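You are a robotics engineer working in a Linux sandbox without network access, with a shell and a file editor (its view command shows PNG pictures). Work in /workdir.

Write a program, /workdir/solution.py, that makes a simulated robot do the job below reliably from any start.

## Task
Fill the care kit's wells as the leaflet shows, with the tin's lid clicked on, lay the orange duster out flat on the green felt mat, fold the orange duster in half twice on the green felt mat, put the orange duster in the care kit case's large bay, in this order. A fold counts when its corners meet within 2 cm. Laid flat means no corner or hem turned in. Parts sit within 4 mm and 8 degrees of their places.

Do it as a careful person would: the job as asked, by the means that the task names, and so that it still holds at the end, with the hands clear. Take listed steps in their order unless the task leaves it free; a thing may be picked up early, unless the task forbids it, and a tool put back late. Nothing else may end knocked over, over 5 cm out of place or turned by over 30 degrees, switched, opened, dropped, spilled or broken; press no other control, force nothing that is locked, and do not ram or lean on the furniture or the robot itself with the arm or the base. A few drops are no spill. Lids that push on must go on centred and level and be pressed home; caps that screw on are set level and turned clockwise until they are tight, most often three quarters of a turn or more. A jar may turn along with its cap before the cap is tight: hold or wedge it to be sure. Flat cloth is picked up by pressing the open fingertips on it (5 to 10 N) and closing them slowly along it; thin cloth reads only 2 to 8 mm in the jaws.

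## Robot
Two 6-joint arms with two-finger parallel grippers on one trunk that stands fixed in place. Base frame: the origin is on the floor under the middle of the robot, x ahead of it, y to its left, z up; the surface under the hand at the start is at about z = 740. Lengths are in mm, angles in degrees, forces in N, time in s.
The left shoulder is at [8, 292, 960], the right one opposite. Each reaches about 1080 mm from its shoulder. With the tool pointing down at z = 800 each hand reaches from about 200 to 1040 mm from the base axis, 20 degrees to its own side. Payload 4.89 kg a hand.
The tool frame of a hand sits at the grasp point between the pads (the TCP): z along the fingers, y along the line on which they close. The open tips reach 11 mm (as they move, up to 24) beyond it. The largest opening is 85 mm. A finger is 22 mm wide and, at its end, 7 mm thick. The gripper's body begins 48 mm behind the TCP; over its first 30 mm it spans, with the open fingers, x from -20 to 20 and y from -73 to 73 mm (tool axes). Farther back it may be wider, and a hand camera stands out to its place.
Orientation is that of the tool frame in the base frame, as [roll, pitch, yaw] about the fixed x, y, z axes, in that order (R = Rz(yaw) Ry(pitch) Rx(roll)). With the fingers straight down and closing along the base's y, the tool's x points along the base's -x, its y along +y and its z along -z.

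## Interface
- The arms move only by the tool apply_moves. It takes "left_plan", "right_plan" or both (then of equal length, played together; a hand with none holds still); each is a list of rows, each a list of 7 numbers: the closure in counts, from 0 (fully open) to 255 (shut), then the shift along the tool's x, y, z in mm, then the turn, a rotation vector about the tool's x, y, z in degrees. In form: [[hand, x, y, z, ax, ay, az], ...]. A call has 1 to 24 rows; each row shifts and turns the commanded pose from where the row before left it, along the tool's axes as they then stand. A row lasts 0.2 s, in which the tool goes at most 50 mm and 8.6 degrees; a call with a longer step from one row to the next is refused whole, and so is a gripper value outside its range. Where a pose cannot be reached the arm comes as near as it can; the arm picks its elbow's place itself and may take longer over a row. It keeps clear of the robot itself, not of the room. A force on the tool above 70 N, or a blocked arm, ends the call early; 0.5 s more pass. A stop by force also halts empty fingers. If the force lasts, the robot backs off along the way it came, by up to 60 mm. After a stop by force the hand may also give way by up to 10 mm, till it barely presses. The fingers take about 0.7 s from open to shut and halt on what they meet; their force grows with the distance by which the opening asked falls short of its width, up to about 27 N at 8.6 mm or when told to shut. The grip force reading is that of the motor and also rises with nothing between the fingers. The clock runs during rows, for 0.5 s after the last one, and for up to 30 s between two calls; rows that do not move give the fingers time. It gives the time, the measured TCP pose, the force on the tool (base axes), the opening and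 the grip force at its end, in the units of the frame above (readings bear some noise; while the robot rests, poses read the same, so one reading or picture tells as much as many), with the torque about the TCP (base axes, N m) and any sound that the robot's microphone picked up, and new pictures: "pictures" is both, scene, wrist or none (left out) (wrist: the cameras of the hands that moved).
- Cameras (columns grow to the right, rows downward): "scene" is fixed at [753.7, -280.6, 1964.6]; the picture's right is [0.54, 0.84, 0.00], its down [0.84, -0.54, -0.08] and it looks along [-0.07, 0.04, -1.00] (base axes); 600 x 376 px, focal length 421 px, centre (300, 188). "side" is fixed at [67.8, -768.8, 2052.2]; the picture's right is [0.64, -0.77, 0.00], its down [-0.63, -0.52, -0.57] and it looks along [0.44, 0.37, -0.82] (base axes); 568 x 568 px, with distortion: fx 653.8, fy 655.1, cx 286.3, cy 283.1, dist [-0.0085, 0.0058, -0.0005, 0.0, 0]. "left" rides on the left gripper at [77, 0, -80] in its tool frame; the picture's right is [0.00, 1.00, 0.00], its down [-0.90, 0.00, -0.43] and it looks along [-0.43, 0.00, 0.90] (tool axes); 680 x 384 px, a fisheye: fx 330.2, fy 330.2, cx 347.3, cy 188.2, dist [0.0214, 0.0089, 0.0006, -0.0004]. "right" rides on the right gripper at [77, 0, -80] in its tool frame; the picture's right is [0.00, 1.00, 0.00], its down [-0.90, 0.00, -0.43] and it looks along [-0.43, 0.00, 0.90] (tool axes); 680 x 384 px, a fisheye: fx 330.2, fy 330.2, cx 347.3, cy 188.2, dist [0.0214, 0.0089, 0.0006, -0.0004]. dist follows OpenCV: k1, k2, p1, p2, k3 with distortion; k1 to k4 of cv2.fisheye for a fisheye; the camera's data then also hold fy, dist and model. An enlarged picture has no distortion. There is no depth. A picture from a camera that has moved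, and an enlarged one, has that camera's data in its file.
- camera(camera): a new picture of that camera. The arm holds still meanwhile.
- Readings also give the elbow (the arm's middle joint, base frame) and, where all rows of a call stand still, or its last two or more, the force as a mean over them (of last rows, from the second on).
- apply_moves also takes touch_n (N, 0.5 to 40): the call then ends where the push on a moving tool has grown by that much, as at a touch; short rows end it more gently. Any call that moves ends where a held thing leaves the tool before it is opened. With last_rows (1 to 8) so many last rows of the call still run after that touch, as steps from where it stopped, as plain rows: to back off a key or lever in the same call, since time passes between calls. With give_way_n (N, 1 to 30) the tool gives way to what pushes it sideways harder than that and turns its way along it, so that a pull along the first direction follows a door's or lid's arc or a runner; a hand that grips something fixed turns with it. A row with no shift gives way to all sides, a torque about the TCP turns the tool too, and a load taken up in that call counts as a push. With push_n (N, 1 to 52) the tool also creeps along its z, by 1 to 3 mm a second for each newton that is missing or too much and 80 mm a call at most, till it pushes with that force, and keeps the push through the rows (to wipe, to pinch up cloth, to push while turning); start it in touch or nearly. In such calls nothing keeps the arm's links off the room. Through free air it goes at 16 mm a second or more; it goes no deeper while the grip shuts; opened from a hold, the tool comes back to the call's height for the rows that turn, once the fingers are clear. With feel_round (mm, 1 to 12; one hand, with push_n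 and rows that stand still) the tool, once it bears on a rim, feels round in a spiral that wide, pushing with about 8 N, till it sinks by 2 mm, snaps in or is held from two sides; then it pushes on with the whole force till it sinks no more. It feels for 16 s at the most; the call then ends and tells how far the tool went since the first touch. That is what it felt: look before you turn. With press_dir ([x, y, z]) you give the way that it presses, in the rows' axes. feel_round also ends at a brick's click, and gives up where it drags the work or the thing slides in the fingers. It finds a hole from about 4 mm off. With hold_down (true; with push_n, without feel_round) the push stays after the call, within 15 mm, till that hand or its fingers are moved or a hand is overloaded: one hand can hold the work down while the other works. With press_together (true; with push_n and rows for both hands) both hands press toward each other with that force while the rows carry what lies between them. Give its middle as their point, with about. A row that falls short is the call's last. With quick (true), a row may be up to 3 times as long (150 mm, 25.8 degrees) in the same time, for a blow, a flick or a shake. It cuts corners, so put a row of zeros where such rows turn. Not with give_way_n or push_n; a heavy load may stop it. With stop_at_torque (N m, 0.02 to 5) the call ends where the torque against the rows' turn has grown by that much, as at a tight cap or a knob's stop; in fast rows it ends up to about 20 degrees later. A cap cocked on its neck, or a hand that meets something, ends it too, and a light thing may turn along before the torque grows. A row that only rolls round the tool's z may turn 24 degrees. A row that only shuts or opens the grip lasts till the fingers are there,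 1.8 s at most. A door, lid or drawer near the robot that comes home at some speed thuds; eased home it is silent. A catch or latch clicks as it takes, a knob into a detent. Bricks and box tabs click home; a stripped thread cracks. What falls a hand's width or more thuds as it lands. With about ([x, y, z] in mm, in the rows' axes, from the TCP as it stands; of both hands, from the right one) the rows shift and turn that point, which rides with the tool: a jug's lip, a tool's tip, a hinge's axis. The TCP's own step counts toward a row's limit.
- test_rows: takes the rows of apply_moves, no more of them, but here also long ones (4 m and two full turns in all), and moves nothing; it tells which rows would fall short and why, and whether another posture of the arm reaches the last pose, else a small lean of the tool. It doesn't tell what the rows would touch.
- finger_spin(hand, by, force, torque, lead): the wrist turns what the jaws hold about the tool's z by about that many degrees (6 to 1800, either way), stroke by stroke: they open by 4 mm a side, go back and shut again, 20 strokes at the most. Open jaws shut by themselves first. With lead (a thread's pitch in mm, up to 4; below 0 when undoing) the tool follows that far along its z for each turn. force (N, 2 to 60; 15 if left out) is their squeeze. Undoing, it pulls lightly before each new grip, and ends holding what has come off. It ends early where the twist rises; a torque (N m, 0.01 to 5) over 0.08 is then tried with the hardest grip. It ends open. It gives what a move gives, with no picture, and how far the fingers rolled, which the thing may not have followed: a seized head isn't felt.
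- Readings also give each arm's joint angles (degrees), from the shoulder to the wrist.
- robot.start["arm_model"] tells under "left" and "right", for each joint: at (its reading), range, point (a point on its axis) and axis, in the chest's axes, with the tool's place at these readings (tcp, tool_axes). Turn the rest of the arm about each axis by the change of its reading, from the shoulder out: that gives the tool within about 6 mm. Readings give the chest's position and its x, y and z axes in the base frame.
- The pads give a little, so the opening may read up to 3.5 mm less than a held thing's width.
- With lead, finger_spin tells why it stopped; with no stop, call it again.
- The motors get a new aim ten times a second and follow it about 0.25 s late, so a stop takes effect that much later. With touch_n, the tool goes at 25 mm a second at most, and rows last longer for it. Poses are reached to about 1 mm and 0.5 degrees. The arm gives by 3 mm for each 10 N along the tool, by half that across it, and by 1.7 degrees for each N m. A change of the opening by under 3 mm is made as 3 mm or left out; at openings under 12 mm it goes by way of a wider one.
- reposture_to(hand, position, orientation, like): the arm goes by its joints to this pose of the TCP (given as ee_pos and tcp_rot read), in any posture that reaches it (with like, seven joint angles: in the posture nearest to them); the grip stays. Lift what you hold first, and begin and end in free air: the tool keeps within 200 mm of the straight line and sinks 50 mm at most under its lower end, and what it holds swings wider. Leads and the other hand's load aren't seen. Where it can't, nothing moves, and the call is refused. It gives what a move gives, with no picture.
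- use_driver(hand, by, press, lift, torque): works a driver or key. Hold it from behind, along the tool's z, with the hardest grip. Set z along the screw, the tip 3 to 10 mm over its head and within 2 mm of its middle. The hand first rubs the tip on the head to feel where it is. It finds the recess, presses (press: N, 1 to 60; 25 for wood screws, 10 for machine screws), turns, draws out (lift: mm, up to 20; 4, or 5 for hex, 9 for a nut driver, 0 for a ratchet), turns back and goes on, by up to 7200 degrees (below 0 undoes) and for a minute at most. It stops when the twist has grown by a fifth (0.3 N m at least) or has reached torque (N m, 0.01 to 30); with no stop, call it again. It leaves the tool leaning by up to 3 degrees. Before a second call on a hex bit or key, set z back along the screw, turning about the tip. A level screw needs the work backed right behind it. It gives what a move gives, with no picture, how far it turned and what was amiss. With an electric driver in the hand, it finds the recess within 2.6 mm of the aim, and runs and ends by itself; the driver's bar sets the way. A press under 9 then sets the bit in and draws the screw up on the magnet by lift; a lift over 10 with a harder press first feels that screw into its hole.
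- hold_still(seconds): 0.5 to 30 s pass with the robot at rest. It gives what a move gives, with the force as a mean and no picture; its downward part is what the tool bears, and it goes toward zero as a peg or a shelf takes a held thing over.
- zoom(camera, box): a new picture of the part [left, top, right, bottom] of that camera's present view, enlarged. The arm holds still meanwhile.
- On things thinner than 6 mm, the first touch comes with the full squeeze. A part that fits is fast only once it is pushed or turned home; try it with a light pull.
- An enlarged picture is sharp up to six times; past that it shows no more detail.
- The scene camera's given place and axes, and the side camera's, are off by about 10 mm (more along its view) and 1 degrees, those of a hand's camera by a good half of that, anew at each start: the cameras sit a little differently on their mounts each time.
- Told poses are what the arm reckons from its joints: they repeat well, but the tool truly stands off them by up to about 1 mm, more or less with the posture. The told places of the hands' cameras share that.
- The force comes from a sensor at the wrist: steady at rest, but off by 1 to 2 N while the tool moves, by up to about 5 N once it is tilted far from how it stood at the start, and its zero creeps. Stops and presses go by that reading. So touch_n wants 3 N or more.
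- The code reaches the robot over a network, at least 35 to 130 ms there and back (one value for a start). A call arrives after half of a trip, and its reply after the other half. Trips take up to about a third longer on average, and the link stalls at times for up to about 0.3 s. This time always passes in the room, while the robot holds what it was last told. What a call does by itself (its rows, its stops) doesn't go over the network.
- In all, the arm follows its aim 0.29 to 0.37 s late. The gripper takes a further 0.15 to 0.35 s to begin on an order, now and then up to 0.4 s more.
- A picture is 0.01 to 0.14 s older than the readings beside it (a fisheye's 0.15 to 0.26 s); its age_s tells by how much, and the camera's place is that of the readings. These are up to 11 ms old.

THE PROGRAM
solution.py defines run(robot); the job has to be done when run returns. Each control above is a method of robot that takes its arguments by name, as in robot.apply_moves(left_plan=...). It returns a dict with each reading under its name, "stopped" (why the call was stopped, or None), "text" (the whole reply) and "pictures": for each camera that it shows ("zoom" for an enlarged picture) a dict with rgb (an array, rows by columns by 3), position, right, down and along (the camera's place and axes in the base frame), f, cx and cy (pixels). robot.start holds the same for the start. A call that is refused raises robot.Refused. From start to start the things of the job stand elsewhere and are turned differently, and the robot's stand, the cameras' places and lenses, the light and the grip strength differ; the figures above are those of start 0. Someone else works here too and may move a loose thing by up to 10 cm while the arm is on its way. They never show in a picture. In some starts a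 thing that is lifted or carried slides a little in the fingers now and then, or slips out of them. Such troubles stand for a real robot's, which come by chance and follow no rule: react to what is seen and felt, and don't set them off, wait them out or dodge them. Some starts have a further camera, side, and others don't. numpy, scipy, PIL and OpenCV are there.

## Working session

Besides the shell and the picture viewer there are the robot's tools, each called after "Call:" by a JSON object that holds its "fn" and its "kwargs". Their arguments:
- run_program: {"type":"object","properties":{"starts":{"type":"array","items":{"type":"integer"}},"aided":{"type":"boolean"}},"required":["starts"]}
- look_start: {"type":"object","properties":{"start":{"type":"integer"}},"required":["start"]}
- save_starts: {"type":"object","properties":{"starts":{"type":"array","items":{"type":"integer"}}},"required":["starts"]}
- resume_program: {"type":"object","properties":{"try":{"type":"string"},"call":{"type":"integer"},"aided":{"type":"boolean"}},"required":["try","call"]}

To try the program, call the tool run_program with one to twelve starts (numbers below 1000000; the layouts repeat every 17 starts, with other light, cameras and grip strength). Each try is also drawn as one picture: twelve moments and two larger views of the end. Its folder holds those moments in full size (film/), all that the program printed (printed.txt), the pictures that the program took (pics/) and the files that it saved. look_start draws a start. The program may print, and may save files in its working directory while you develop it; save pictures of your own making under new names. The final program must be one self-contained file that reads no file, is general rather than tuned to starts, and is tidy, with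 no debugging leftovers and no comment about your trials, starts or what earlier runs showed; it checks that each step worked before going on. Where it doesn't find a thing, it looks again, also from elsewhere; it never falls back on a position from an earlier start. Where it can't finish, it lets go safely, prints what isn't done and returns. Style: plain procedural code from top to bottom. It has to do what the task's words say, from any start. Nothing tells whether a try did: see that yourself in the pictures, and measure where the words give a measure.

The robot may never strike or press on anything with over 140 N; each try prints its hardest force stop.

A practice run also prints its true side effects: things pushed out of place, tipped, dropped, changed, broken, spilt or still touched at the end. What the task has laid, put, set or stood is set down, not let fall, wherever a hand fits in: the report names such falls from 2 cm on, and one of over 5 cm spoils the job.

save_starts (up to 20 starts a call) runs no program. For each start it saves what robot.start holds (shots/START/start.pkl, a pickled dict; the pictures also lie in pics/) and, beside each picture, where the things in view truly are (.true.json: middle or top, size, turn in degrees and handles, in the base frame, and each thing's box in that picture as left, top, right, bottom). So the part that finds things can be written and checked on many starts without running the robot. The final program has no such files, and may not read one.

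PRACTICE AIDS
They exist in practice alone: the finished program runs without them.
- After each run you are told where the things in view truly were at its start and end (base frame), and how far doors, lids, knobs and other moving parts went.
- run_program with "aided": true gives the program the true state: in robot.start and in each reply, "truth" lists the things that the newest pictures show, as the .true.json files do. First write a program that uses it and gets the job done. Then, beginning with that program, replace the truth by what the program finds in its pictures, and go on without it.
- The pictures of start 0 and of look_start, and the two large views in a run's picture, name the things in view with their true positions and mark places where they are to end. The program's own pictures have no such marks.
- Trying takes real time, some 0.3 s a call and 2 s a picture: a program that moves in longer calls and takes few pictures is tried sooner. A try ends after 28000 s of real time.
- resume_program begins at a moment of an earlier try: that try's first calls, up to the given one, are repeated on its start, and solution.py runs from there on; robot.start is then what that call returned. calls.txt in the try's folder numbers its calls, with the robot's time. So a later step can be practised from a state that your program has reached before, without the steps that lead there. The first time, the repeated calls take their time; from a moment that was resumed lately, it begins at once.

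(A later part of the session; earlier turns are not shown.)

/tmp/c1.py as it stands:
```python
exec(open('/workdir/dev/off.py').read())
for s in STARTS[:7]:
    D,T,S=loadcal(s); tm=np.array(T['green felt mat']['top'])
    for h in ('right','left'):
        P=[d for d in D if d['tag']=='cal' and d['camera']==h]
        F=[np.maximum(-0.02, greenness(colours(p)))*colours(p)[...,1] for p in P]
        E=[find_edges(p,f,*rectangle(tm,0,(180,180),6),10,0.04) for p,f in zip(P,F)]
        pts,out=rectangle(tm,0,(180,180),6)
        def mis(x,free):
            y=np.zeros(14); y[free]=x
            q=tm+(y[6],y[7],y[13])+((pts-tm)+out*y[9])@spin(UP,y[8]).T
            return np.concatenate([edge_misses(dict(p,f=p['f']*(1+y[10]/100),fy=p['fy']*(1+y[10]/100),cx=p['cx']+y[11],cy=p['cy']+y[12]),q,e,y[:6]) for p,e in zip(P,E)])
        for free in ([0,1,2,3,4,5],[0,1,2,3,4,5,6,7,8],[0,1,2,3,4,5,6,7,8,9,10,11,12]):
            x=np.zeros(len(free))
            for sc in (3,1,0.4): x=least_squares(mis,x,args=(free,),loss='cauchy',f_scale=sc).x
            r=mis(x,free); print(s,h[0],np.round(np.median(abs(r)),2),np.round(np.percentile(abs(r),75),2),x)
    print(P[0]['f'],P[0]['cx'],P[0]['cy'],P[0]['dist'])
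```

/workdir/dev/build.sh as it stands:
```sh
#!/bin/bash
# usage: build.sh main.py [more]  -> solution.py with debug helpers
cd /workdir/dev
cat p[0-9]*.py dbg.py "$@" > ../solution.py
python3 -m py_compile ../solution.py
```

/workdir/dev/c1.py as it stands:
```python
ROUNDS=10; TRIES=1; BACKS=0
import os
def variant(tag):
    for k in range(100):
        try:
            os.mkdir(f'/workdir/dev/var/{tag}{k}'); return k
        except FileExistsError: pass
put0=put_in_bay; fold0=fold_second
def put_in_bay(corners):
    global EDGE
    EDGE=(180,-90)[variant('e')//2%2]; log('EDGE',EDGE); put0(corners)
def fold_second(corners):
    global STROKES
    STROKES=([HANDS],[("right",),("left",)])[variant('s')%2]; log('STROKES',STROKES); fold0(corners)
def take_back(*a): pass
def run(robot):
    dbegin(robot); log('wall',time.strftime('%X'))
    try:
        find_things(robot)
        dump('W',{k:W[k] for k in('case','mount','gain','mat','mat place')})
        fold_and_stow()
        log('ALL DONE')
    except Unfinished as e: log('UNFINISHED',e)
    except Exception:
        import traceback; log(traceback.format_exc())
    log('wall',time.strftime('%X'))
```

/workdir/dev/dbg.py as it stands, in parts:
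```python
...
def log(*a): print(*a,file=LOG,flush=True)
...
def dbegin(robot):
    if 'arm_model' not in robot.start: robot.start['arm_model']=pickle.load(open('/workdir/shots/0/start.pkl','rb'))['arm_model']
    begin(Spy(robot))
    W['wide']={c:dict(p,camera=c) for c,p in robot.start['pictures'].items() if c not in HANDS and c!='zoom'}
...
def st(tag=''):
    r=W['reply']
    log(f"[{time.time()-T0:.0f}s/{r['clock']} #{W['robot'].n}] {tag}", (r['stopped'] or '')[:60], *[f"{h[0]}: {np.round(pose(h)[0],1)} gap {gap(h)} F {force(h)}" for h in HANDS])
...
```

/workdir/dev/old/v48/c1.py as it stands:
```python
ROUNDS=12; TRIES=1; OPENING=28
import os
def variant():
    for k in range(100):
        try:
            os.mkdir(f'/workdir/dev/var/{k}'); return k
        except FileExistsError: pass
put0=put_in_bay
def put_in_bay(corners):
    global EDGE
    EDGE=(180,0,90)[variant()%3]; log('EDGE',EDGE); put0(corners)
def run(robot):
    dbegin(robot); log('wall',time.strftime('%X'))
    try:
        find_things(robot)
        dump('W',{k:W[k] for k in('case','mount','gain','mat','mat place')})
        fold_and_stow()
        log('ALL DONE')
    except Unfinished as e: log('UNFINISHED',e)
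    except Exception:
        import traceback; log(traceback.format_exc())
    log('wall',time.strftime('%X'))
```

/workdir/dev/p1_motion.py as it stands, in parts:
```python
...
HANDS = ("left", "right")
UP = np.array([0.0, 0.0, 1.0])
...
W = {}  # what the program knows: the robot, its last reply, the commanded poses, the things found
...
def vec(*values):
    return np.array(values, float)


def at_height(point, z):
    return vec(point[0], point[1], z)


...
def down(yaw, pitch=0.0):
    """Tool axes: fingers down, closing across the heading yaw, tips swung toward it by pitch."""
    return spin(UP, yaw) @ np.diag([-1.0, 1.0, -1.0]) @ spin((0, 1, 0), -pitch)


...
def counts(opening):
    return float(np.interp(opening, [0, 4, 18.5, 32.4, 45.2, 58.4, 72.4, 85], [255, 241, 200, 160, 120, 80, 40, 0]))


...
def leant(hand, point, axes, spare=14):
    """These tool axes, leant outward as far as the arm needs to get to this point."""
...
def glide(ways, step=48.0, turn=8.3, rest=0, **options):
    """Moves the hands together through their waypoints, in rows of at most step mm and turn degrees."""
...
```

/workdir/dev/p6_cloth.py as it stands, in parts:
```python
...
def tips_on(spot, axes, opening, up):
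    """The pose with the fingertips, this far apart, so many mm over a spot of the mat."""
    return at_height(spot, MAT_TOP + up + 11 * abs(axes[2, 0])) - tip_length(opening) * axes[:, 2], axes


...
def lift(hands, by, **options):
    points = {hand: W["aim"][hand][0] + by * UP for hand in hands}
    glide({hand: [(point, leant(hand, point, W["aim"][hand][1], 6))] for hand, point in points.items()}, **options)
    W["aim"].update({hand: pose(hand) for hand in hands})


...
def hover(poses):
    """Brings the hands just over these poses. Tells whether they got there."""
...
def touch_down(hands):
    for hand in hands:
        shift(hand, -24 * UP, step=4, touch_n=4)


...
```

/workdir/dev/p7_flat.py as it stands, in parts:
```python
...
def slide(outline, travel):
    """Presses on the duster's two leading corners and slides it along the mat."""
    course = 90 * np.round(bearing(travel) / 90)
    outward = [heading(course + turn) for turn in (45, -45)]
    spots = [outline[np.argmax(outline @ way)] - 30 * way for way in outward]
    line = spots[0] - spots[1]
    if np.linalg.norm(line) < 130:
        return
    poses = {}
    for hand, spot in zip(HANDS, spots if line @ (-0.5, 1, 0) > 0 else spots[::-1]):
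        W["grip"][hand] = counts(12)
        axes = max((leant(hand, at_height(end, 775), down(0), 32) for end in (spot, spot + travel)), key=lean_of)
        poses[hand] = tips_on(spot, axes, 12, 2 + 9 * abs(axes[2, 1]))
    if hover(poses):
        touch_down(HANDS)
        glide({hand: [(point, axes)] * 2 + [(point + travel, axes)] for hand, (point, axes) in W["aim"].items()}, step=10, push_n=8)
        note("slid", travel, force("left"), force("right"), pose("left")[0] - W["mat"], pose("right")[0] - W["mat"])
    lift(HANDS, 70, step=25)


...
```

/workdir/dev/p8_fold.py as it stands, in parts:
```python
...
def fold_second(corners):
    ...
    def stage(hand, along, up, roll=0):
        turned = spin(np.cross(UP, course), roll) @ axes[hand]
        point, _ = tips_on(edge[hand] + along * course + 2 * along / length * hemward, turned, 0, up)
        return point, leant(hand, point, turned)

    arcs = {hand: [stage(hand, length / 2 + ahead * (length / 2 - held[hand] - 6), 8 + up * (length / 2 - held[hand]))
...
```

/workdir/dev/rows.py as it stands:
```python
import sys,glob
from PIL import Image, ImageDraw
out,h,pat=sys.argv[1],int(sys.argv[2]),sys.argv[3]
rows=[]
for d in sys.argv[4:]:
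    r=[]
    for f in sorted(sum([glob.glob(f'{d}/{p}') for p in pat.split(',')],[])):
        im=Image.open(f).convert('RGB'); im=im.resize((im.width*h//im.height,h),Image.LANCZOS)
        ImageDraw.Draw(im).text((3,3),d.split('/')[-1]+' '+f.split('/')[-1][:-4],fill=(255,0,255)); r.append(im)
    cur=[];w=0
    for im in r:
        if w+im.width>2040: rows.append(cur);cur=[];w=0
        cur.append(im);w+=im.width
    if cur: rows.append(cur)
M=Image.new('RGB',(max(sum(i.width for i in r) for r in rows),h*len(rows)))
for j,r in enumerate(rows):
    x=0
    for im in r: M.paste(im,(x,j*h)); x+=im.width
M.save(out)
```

```bash
cd /workdir; sed -n 38,50p runs/048_start1/log.txt | cut -c1-260; sed -n 128,138p runs/048_start1/calls.txt; python3 dev/rows.py pics/a.png 340 'd09*.png,d10*.png,d11*.png,d12*.png' runs/048_start1; cat runs/048_start1/printed.txt | tail -20; ls runs/048_start1/film
```

```text
   cloth  [[37, -25, 11], [-142, -105, 29], [-52, 80, 1], [-84, 217, 1]] open 0.61 top 29.0 sides [198. 209. 141. 272.] diag [139. 329.]
[911/226 #112] flat? 0.61 [298.8 229.6 268.5 104.6] 9.08 |  | gap 84.8 84.8
[911/226 #112] hem 0.67 |  | gap 84.8 84.8
[929/233 #115] down ([-0.03, -0.15, 0.0], array([-1.3,  0.4,  0.5]), np.float64(765.1)) ([0.01, -0.05, 0.01], array([-0.8, -0.5,  1.5]), np.float64(765.3)) | stopped in row 6 (right hand): the force on the to | gap 44.8 45.2
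[947/236 #116] gathered ('left', [-127.0, 183.0, 26.0], 0) ('right', [-14.0, -30.0, 26.0], 0) |  | gap 2.3 9.2
[979/242 #119] stretch 27.53 -1.0 239.56 253.0 | stopped in row 5 (left hand): the force on the too | gap 2.3 8.5
[1035/253 #124] ahead 31008 |  | gap 2.3 8.5
   cloth  [[-128, -110, 24], [70, -102, 6], [68, 162, 1], [-122, 165, 10]] open 0.77 top 45.0 sides [200. 265. 191. 276.] diag [337. 330.]
   cloth  [[-216, -102, -95], [-42, -103, 6], [-42, 162, 1], [-225, 165, -97]] open 0.67 top 9.0 sides [201. 266. 208. 268.] diag [331. 341.]
[1081/271 #135] slid [143.5  -3.2   0. ] [-0.8 -1.1  3.2] [ 1.  -0.5  1.3] [-54.7 138.9  25.4] [-49.5 -82.1  25.7] | stopped in row 6 (left hand): the force on the too | gap 12.1 12.4
   cloth  [[-220, -118, -76], [-27, -103, 6], [-40, 164, 1], [-225, 147, -95]] open 0.7 top 7.0 sides [210. 268. 209. 267.] diag [344. 335.]
[1095/276 #140] flat? 0.68 [273.5 190.5 266.8 176.9] 3.58 |  | gap 85.1 84.8
[1095/276 #140] hem 1.52 |  | gap 85.1 84.8
128 260.1 s apply_moves
129 263.4 s apply_moves
130 263.5 s camera
131 263.6 s camera
132 266.6 s apply_moves
133 268.2 s apply_moves
134 269.8 s apply_moves
135 271.4 s apply_moves
136 272.8 s apply_moves
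137 273.9 s apply_moves
138 275.6 s apply_moves
00_0s.png
01_25s.png
02_48s.png
03_76s.png
04_103s.png
05_135s.png
06_190s.png
07_242s.png
08_303s.png
09_374s.png
10_467s.png
11_577s.png
```

View /workdir/runs/048_start1/film.png

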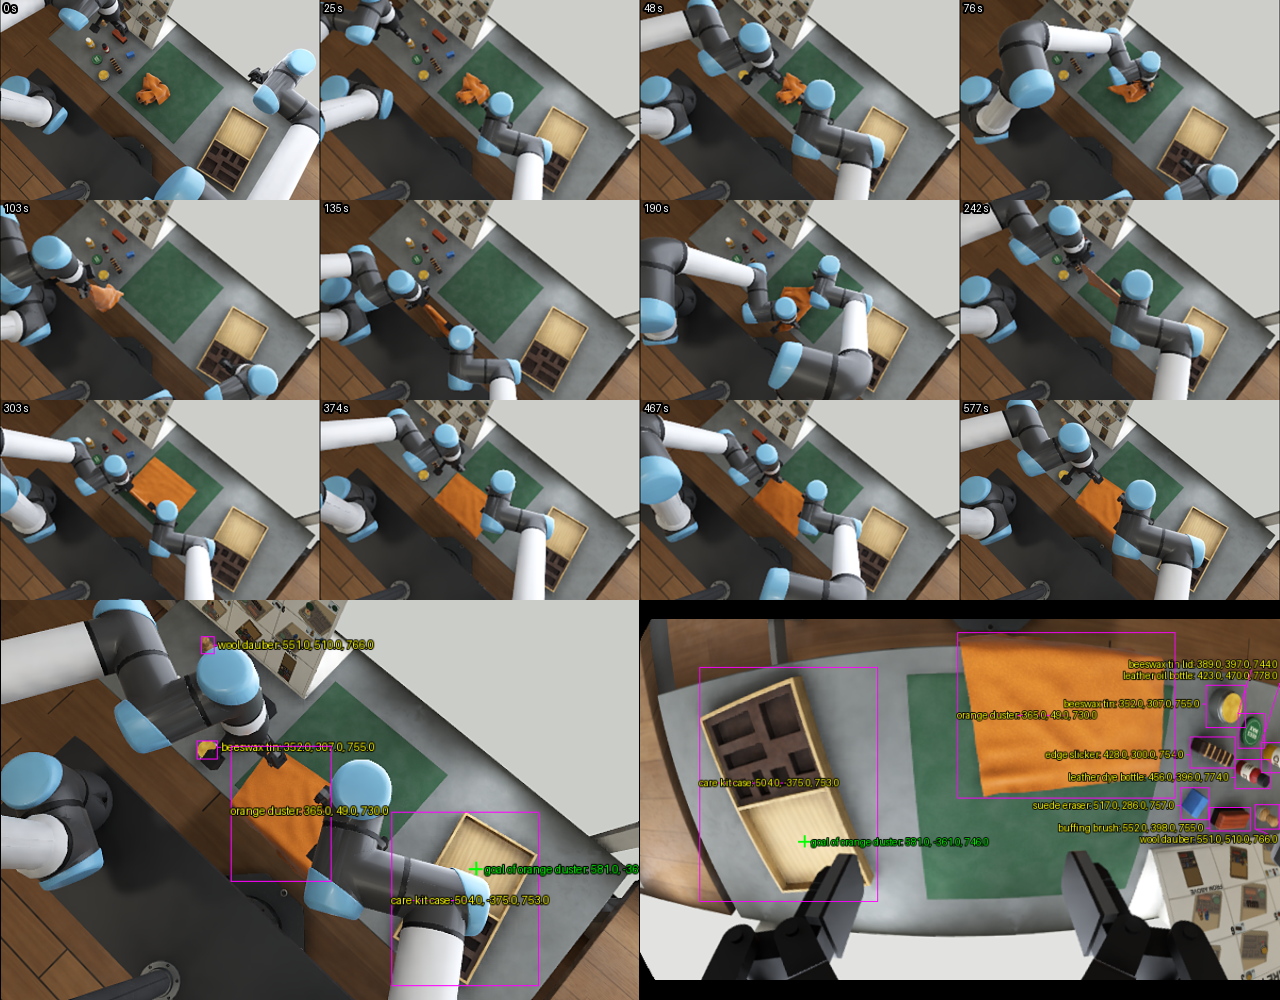

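```bash
cd /workdir/dev; cat > s1.py <<'EOF'
def run(robot):
    dbegin(robot)
    try:
        W['mat']=vec(520,20,742); W['in the way']=np.zeros((0,3))
        spots={'left':vec(457,161,742),'right':vec(457,-62,742)}
        travel=vec(100,0,0)
        for hands,opt,dz in ((HANDS,dict(push_n=8),0),(('left',),dict(push_n=8),0),(HANDS,{},2.5)):
            poses={}
            for h in hands:
                W['grip'][h]=counts(12); poses[h]=tips_on(spots[h],down(0),12,2+ (8 if h=='left' else 0))
            log('hover',hover(poses)); touch_down(hands); st('down')
            glide({h:[(W['aim'][h][0]-dz*UP,W['aim'][h][1])]*2+[(W['aim'][h][0]-dz*UP+travel,W['aim'][h][1])] for h in hands},step=10,**opt)
            st('slid'); log(W['reply']['text'][:900])
            lift(hands,70,step=25)
    except Exception:
        import traceback; log(traceback.format_exc())
EOF
./build.sh s1.py
```

```text
(no output)
```

Call:
{"fn": "run_program", "kwargs": {"starts": [1], "aided": true}}

```text
start 1: the program ran to its end; ended at 26 s after 14 calls; force stops 3, the hardest at 70 N; side effects: none; picture: runs/054_start1/film.png
truly, at the start (base frame, mm): care kit case middle [504.0, -375.0, 753.0], turned -80.0 degrees; beeswax tin middle [352.0, 307.0, 755.0], turned 73.0 degrees; buffing brush middle [552.0, 398.0, 755.0], turned 89.0 degrees; leather oil bottle middle [423.0, 470.0, 778.0], turned 130.0 degrees; leather dye bottle middle [456.0, 396.0, 774.0], turned 175.0 degrees; wool dauber middle [551.0, 510.0, 766.0], turned 27.0 degrees; edge slicker middle [428.0, 300.0, 754.0], turned -105.0 degrees; suede eraser middle [517.0, 286.0, 757.0], turned -114.0 degrees; beeswax tin lid middle [389.0, 397.0, 744.0], turned -103.0 degrees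; orange duster middle [450.0, 80.0, 762.0], its own corners [[369.0, 92.0, 751.0], [445.0, 73.0, 742.0], [427.0, 10.0, 743.0], [480.0, 162.0, 743.0]], 22% lying open; green felt mat top [520.0, 20.0, 742.0], turned -90.0 degrees; care kit case's large bay top [581.0, -361.0, 746.0], turned -80.0 degrees; kit leaflet middle [709.0, 440.0, 873.0], turned -90.0 degrees
truly, at the end (base frame, mm): care kit case middle [504.0, -375.0, 753.0], turned -80.0 degrees; beeswax tin middle [352.0, 307.0, 755.0], turned 73.0 degrees; buffing brush middle [552.0, 398.0, 755.0], turned 89.0 degrees; leather oil bottle middle [423.0, 470.0, 778.0], turned 130.0 degrees; leather dye bottle middle [456.0, 396.0, 774.0], turned 175.0 degrees; wool dauber middle [551.0, 510.0, 766.0], turned 27.0 degrees; edge slicker middle [428.0, 300.0, 754.0], turned -105.0 degrees; suede eraser middle [517.0, 286.0, 757.0], turned -114.0 degrees; beeswax tin lid middle [389.0, 397.0, 744.0], turned -103.0 degrees; orange duster middle [452.0, 80.0, 762.0], its own corners [[369.0, 92.0, 750.0], [445.0, 73.0, 743.0], [427.0, 10.0, 743.0], [500.0, 158.0, 743.0]], 22% lying open; green felt mat top [520.0, 20.0, 742.0], turned -90.0 degrees; care kit case's large bay top [581.0, -361.0, 746.0], turned -80.0 degrees; kit leaflet middle [709.0, 440.0, 873.0], turned -90.0 degrees
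```

```bash
cd /workdir; cat runs/054_start1/log.txt | cut -c1-420
```

```text
hover True
[17s/7.2 #3] down stopped in row 6 (right hand): the force on the tool changed l: [456.9 160.9 767.6] gap 11.5 F [0.4 0.1 0.2] r: [456.7 -62.5 766.4] gap 12.8 F [ 0.7 -0.6  0.5]
[24s/8.7 #4] slid stopped in row 5 (right hand): the force on the tool passed  l: [465.4 160.1 767.3] gap 11.5 F [1.6 0.9 2.5] r: [466.4 -62.6 766.5] gap 12.4 F [ 0.1 -0.2  5.4]
clock: 8.7
left_ee_pos: [465.4, 160.1, 767.3]
left_tcp_rot: [-179.6, 0.2, 179.8]
left_ft_force: [1.6, 0.9, 2.5]
left_torque: [-0.05, 0.05, 0.03]
left_finger_gap: 11.5
left_grip_force: 0.0
left_joint angles: [16.3, 23.3, 0.0, 127.2, 150.9, 89.7, 16.1]
left_elbow: [220.0, 366.1, 1350.0]
right_ee_pos: [466.4, -62.6, 766.5]
right_tcp_rot: [180.0, 0.0, 179.9]
right_ft_force: [0.1, -0.2, 5.4]
right_torque: [-0.04, 0.03, 0.01]
right_finger_gap: 12.4
right_grip_force: 0.0
right_joint angles: [27.0, 28.7, 0.0, 117.1, 145.9, 90.0, 27.1]
right_elbow: [238.9, -321.0, 1332.8]
left joints allow a turn about the tool's z of: [190.0, -150.0]
right joints allow a turn about the tool's z of: [140.0, -200.0]
chest position: [0.2, 0.1, 960.3]
chest axes: [[1.0, -0.0002, 0.0001], [0.0002, 1.0, 0.0], [-0.0001, 0.0, 1.0]]
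stops so far: 1, the hardest at 70 N
stopped in row 5 (right hand): the force on the tool
hover True
[35s/14.2 #7] down stopped in row 6 (left hand): the force on the tool changed  l: [457.8 161.1 766.4] gap 12.1 F [-0.3 -0.1  0.8] r: [465.6 -62.6 835.5] gap 12.8 F [ 0.2 -0.2 -0.3]
[39s/15.7 #8] slid stopped in row 5 (left hand): the force on the tool passed i l: [466.7 161.2 766.4] gap 12.1 F [1.6 0.9 1.2] r: [465.6 -62.6 835.5] gap 12.8 F [ 0.2 -0.2 -0.4]
clock: 15.7
left_ee_pos: [466.7, 161.2, 766.4]
left_tcp_rot: [180.0, -0.2, 179.8]
left_ft_force: [1.6, 0.9, 1.2]
left_torque: [-0.08, 0.05, 0.01]
left_finger_gap: 12.1
left_grip_force: 0.0
left_joint angles: [16.3, 23.6, 0.0, 126.8, 150.2, 90.0, 16.2]
left_elbow: [221.0, 365.1, 1349.9]
right_ee_pos: [465.6, -62.6, 835.5]
right_tcp_rot: [180.0, -0.1, 180.0]
right_ft_force: [0.2, -0.2, -0.4]
right_torque: [0.01, 0.04, -0.01]
right_finger_gap: 12.8
right_grip_force: 0.0
right_joint angles: [27.0, 20.6, 0.0, 115.0, 135.6, 89.9, 27.0]
right_elbow: [190.0, -346.2, 1358.3]
left joints allow a turn about the tool's z of: [190.0, -150.0]
chest position: [0.2, 0.1, 960.3]
chest axes: [[1.0, 0.0, 0.0], [0.0, 1.0, 0.0], [0.0, 0.0, 1.0]]
stops so far: 2, the hardest at 70 N
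stopped in row 5 (left hand): the force on the tool passed its limit at 70 N (the readings are from after the stop); the command
hover True
[52s/23.0 #12] down stopped in row 6 (right hand): the force on the tool changed l: [457.7 160.6 766.3] gap 11.5 F [-0.3  1.3  0.6] r: [457.  -61.7 766.2] gap 12.8 F [ 0.1 -0.3  1.1]
[58s/24.6 #13] slid stopped in row 5 (right hand): the force on the tool passed  l: [469.9 160.5 766.6] gap 12.1 F [ 1.9 -0.3  1.4] r: [465.2 -62.  766.1] gap 12.4 F [-0.6 -0.2  2.4]
clock: 24.6
left_ee_pos: [469.9, 160.5, 766.6]
left_tcp_rot: [-180.0, -0.1, 179.8]
left_ft_force: [1.9, -0.3, 1.4]
left_torque: [0.07, 0.15, -0.01]
left_finger_gap: 12.1
left_grip_force: 0.0
left_joint angles: [16.3, 23.8, 0.0, 126.3, 150.0, 90.0, 16.1]
left_elbow: [222.9, 365.0, 1349.0]
right_ee_pos: [465.2, -62.0, 766.1]
right_tcp_rot: [180.0, -0.1, 179.9]
right_ft_force: [-0.6, -0.2, 2.4]
right_torque: [0.0, 0.03, 0.01]
right_finger_gap: 12.4
right_grip_force: 0.1
right_joint angles: [27.1, 28.7, 0.0, 117.2, 145.8, 90.0, 27.2]
right_elbow: [237.9, -320.9, 1333.2]
left joints allow a turn about the tool's z of: [190.0, -150.0]
right joints allow a turn about the tool's z of: [140.0, -200.0]
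chest position: [0.2, 0.1, 960.3]
chest axes: [[1.0, 0.0001, -0.0001], [-0.0001, 1.0, 0.0], [0.0001, 0.0, 1.0]]
stops so far: 3, the hardest at 70 N
stopped in row 5 (right hand): the force on the t
```

```bash
cd /workdir/dev; cat > s1.py <<'EOF'
def run(robot):
    dbegin(robot)
    try:
        W['mat']=vec(520,20,742); W['in the way']=np.zeros((0,3))
        travel=vec(70,0,0); h='right'
        for x,yaw,pitch,step in ((457,0,-30,10),(457,0,-15,10),(457,0,20,10),(457,90,0,10),(457,0,0,3),(540,0,0,10),(610,0,0,10),(610,0,-15,10)):
            W['grip'][h]=counts(12); poses={h:tips_on(vec(x,-90,742),down(yaw,pitch),12,2)}
            ok=hover(poses); touch_down([h])
            glide({h:[W['aim'][h]]*2+[(W['aim'][h][0]+travel,W['aim'][h][1])]},step=step,push_n=8)
            st(f'slid {x} {yaw} {pitch} {step} {ok}')
            lift([h],70,step=25)
    except Exception:
        import traceback; log(traceback.format_exc())
EOF
./build.sh s1.py
```

```text
(no output)
```

Call:
{"fn": "run_program", "kwargs": {"starts": [1], "aided": true}}

```text
start 1: the program ran to its end; ended at 67 s after 33 calls; force stops 5, the hardest at 70 N; side effects: none; picture: runs/055_start1/film.png
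truly, at the start (base frame, mm): care kit case middle [504.0, -375.0, 753.0], turned -80.0 degrees; beeswax tin middle [352.0, 307.0, 755.0], turned 73.0 degrees; buffing brush middle [552.0, 398.0, 755.0], turned 89.0 degrees; leather oil bottle middle [423.0, 470.0, 778.0], turned 130.0 degrees; leather dye bottle middle [456.0, 396.0, 774.0], turned 175.0 degrees; wool dauber middle [551.0, 510.0, 766.0], turned 27.0 degrees; edge slicker middle [428.0, 300.0, 754.0], turned -105.0 degrees; suede eraser middle [517.0, 286.0, 757.0], turned -114.0 degrees; beeswax tin lid middle [389.0, 397.0, 744.0], turned -103.0 degrees; orange duster middle [450.0, 80.0, 762.0], its own corners [[369.0, 92.0, 751.0], [445.0, 73.0, 742.0], [427.0, 10.0, 743.0], [480.0, 162.0, 743.0]], 22% lying open; green felt mat top [520.0, 20.0, 742.0], turned -90.0 degrees; care kit case's large bay top [581.0, -361.0, 746.0], turned -80.0 degrees; kit leaflet middle [709.0, 440.0, 873.0], turned -90.0 degrees
truly, at the end (base frame, mm): care kit case middle [504.0, -375.0, 753.0], turned -80.0 degrees; beeswax tin middle [352.0, 307.0, 755.0], turned 73.0 degrees; buffing brush middle [552.0, 398.0, 755.0], turned 89.0 degrees; leather oil bottle middle [423.0, 470.0, 778.0], turned 130.0 degrees; leather dye bottle middle [456.0, 396.0, 774.0], turned 175.0 degrees; wool dauber middle [551.0, 510.0, 766.0], turned 27.0 degrees; edge slicker middle [428.0, 300.0, 754.0], turned -105.0 degrees; suede eraser middle [517.0, 286.0, 757.0], turned -114.0 degrees; beeswax tin lid middle [389.0, 397.0, 744.0], turned -103.0 degrees; orange duster middle [450.0, 80.0, 762.0], its own corners [[369.0, 92.0, 751.0], [445.0, 73.0, 742.0], [427.0, 10.0, 743.0], [480.0, 162.0, 743.0]], 22% lying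 open; green felt mat top [520.0, 20.0, 742.0], turned -90.0 degrees; care kit case's large bay top [581.0, -361.0, 746.0], turned -80.0 degrees; kit leaflet middle [709.0, 440.0, 873.0], turned -90.0 degrees
```

```bash
cd /workdir; cat runs/055_start1/log.txt | sed 's/l: .* r:/r:/' | cut -c1-220; grep -h slid runs/048_start{6,15,0,16,33}/log.txt | cut -c1-200 | head -20
```

```text
[8s/7.4 #3] slid 457 0 -30 10 True  r: [520.9 -88.7 768.2] gap 12.8 F [-38.3  -2.1  47.5]
[10/9 #4] SHORT right [   7.9 -110.2   82.9] [  7.   -1.5 -13.3] 2.9 [] |  | gap 85.1 12.8
[17s/15.2 #7] slid 457 0 -15 10 True  r: [527.2 -89.6 768.1] gap 12.8 F [-19.9  -2.5  23.2]
[18/16 #8] SHORT right [  11.  -110.2   89.8] [ 3.8 -0.6 -6.3] 0.7 [] |  | gap 85.1 12.8
[25s/22.1 #11] slid 457 0 20 10 True stopped in row 4 (right hand): the force on the tool passed  r: [450.6 -90.  768.5] gap 12.8 F [1.2 0.4 0.5]
[36s/30.9 #15] slid 457 90 0 10 True stopped in row 7 (right hand): the force on the tool passed  r: [484.6 -89.5 766.2] gap 12.8 F [-0.5 -0.7  3.3]
[52s/44.4 #20] slid 457 0 0 3 True stopped in row 2 (right hand): the force on the tool passed  r: [527.1 -89.7 766.3] gap 12.4 F [-2.  -0.4  3.6]
[61s/51.4 #24] slid 540 0 0 10 True stopped in row 7 (right hand): the force on the tool passed  r: [568.9 -90.2 766.3] gap 12.4 F [-2.2 -0.8  2.7]
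[72s/58.3 #28] slid 610 0 0 10 True stopped in row 7 (right hand): the force on the tool passed  r: [636.2 -90.1 766.2] gap 12.4 F [ 0.9 -0.6  1.7]
[86s/65.8 #32] slid 610 0 -15 10 True  r: [680.3 -88.8 768.3] gap 12.4 F [-19.3  -1.3  22. ]
[88/67 #33] SHORT right [ 164.2 -110.1   89.1] [ 3.9 -1.3 -7.2] 0.8 [] |  | gap 85.1 12.4
[868/209 #107] slid [153.7  -0.3   0. ] [-4.  -0.5  7.9] [-4.5  0.   8.7] [ 90.9 130.6  25.6] [ 56.5 -90.   25.5] |  | gap 12.1 12.1
[903/222 #116] slid [ 20.8 -11.1  -0. ] [-3.2  1.6  7.5] [-3.6  1.6  8.6] [106.5 121.7  25.2] [ 76.4 -97.1  25.6] |  | gap 12.4 12.4
[1147/277 #145] slid [-16.7   3.   -0.6] 0.0 |  | gap 45.5 45.5
[448/131 #69] slid [143.5   2.5   0. ] [-4.1  0.2  8.4] [-3.5  1.   8.4] [ 73.4 127.7  25.5] [ 81.8 -74.5  25.5] |  | gap 12.4 12.0
[665/184 #97] slid [141.8 -11.7   0. ] [-3.4 -0.5  7. ] [-4.1  1.5  8.6] [ 90.2 109.3  25.5] [ 60.8 -68.6  25.4] |  | gap 12.4 12.0
[886/241 #126] slid [136.  -10.2   0. ] [-3.5 -0.5  8. ] [-4.5  1.1  8.6] [ 74.4 140.6  25.6] [ 71.4 -85.3  25.3] |  | gap 12.0 11.5
[1099/293 #155] slid [-17.6   2.7  -0.5] -2.0 |  | gap 45.6 45.6
[485/133 #69] slid [119.8  -2.    0. ] [-5.1 -0.5  9.5] [-3.6  0.3  7.8] [ 76.4 113.9  25. ] [ 76.6 -53.7  25.2] |  | gap 12.0 12.0
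[696/188 #98] slid [133.  -2.   0.] [-4.7 -0.7  9.8] [-3.8 -0.4  7.5] [ 71.3 144.   25.1] [ 77.  -87.4  25.1] |  | gap 12.0 12.3
[891/239 #127] slid [-15.1   1.5  -0.2] -2.0 |  | gap 45.2 45.2
[1070/249 #126] slid [125.2 -11.8   0. ] [-4.2  0.5  8.7] [-3.3  0.   6.8] [ 90.2 123.4  25.3] [ 49.3 -70.5  24.9] |  | gap 12.9 12.5
[1369/305 #154] slid [128.5  -1.3   0. ] [-4.2  0.3  8.4] [-4.6 -0.8  8.5] [ 78.9 129.3  25.4] [ 65.8 -87.9  24.9] |  | gap 12.2 12.5
[1646/359 #183] slid [-15.5   2.1  -0.1] 7.0 |  | gap 45.2 45.6
[681/169 #93] slid [139.4  12.5   0. ] [-2.5 -0.2  6.4] [-2.   0.3  5.9] [ 64.3 133.3  25.4] [ 90.4 -77.   25.1] |  | gap 12.8 12.4
[906/224 #122] slid [127.9 -16.9   0. ] [-4.1  0.4  7.2] [-4.4  0.2  8.1] [ 70.8 147.4  25.4] [ 79.3 -81.4  25.1] |  | gap 12.1 12.1
[1118/275 #151] slid [-15.1   0.1   0.1] 8.0 |  | gap 45.2 45.6
```

```bash
cd /workdir/dev; python3 - <<'EOF'
s=open('p7_flat.py').read()
s=s.replace('''    """Presses on the duster's two leading corners and slides it along the mat."""''','''    """Presses on the duster's two leading corners and slides it along the mat. Going outward, the fingertips trail."""''')
s=s.replace('''        axes = max((leant(hand, at_height(end, 775), down(0), 32) for end in (spot, spot + travel)), key=lean_of)
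''','''        axes = leant(hand, at_height(spot + travel * (course == 0), 775), down(0, -15 * (course == 0)), 32 + 20 * (course != 0))
''')
open('p7_flat.py','w').write(s)
s=open('p8_fold.py').read()
s=s.replace('''        return point, leant(hand, point, turned)
''','''        return point, leant(hand, point, turned, 40 if roll else 14)
''')
open('p8_fold.py','w').write(s)
EOF
python3 /tmp/a.py 2>&1 | tail -30 | cut -c1-200
```

```text
fold2
bay
020_start2 [ 720.4 -129.8  742. ] 0.37 -0.37
smooth True smooth True smooth True smooth True fold1
fold2
bay
020_start3 [ 720.4 -230.   742. ] 0.35 0.45
smooth True smooth True smooth True smooth True fold1
fold2
bay
020_start4 [ 870.3 -178.8  742. ] 0.26 -0.78
smooth False smooth True smooth True smooth True fold1
fold2
bay
020_start5 [769.3 -81.  742. ] 0.3 -0.72
smooth True smooth True smooth True smooth True fold1
fold2
bay
020_start6 [671.5 -31.6 742. ] 0.34 0.05
smooth True smooth True smooth True smooth True fold1
fold2
bay
020_start7 [819.9 -80.3 742. ] 0.47 -0.06
smooth True smooth True smooth True smooth True fold1
fold2
bay
020_start9 [ 770.1 -179.5  742. ] 0.46 0.44
smooth True smooth True smooth True smooth True fold1
fold2
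bay
```

```bash
cd /workdir/dev; python3 /tmp/a.py 2>&1 | grep -v "^fold\|^bay\|^smooth" | cut -c1-200 | head -40; rm -rf var; mkdir var; ./build.sh c1.py
```

```text
020_start0 [ 719.9 -180.7  742. ] 0.29 -0.64
REACH left [-29. -51.  13.] 2
REACH left [-27. -58.  13.] -5
REACH left [-27. -58.  13.] -5
REACH left [-27. -58.  13.] -5
REACH left [-27. -58.  13.] -5
REACH left [-27. -58.  16.] 0
020_start1 [520.2  20.1 742. ] 0.37 -0.1
020_start10 [ 769.6 -129.5  742. ] 0.42 0.21
020_start13 [869.5 -28.9 742. ] 0.56 0.73
REACH right [-30. 151.  34.] 2
REACH right [-30. 151.  34.] 2
020_start15 [669.9 -79.4 742. ] 0.36 -0.41
020_start2 [ 720.4 -129.8  742. ] 0.37 -0.37
020_start3 [ 720.4 -230.   742. ] 0.35 0.45
020_start4 [ 870.3 -178.8  742. ] 0.26 -0.78
020_start5 [769.3 -81.  742. ] 0.3 -0.72
020_start6 [671.5 -31.6 742. ] 0.34 0.05
020_start7 [819.9 -80.3 742. ] 0.47 -0.06
020_start9 [ 770.1 -179.5  742. ] 0.46 0.44
```

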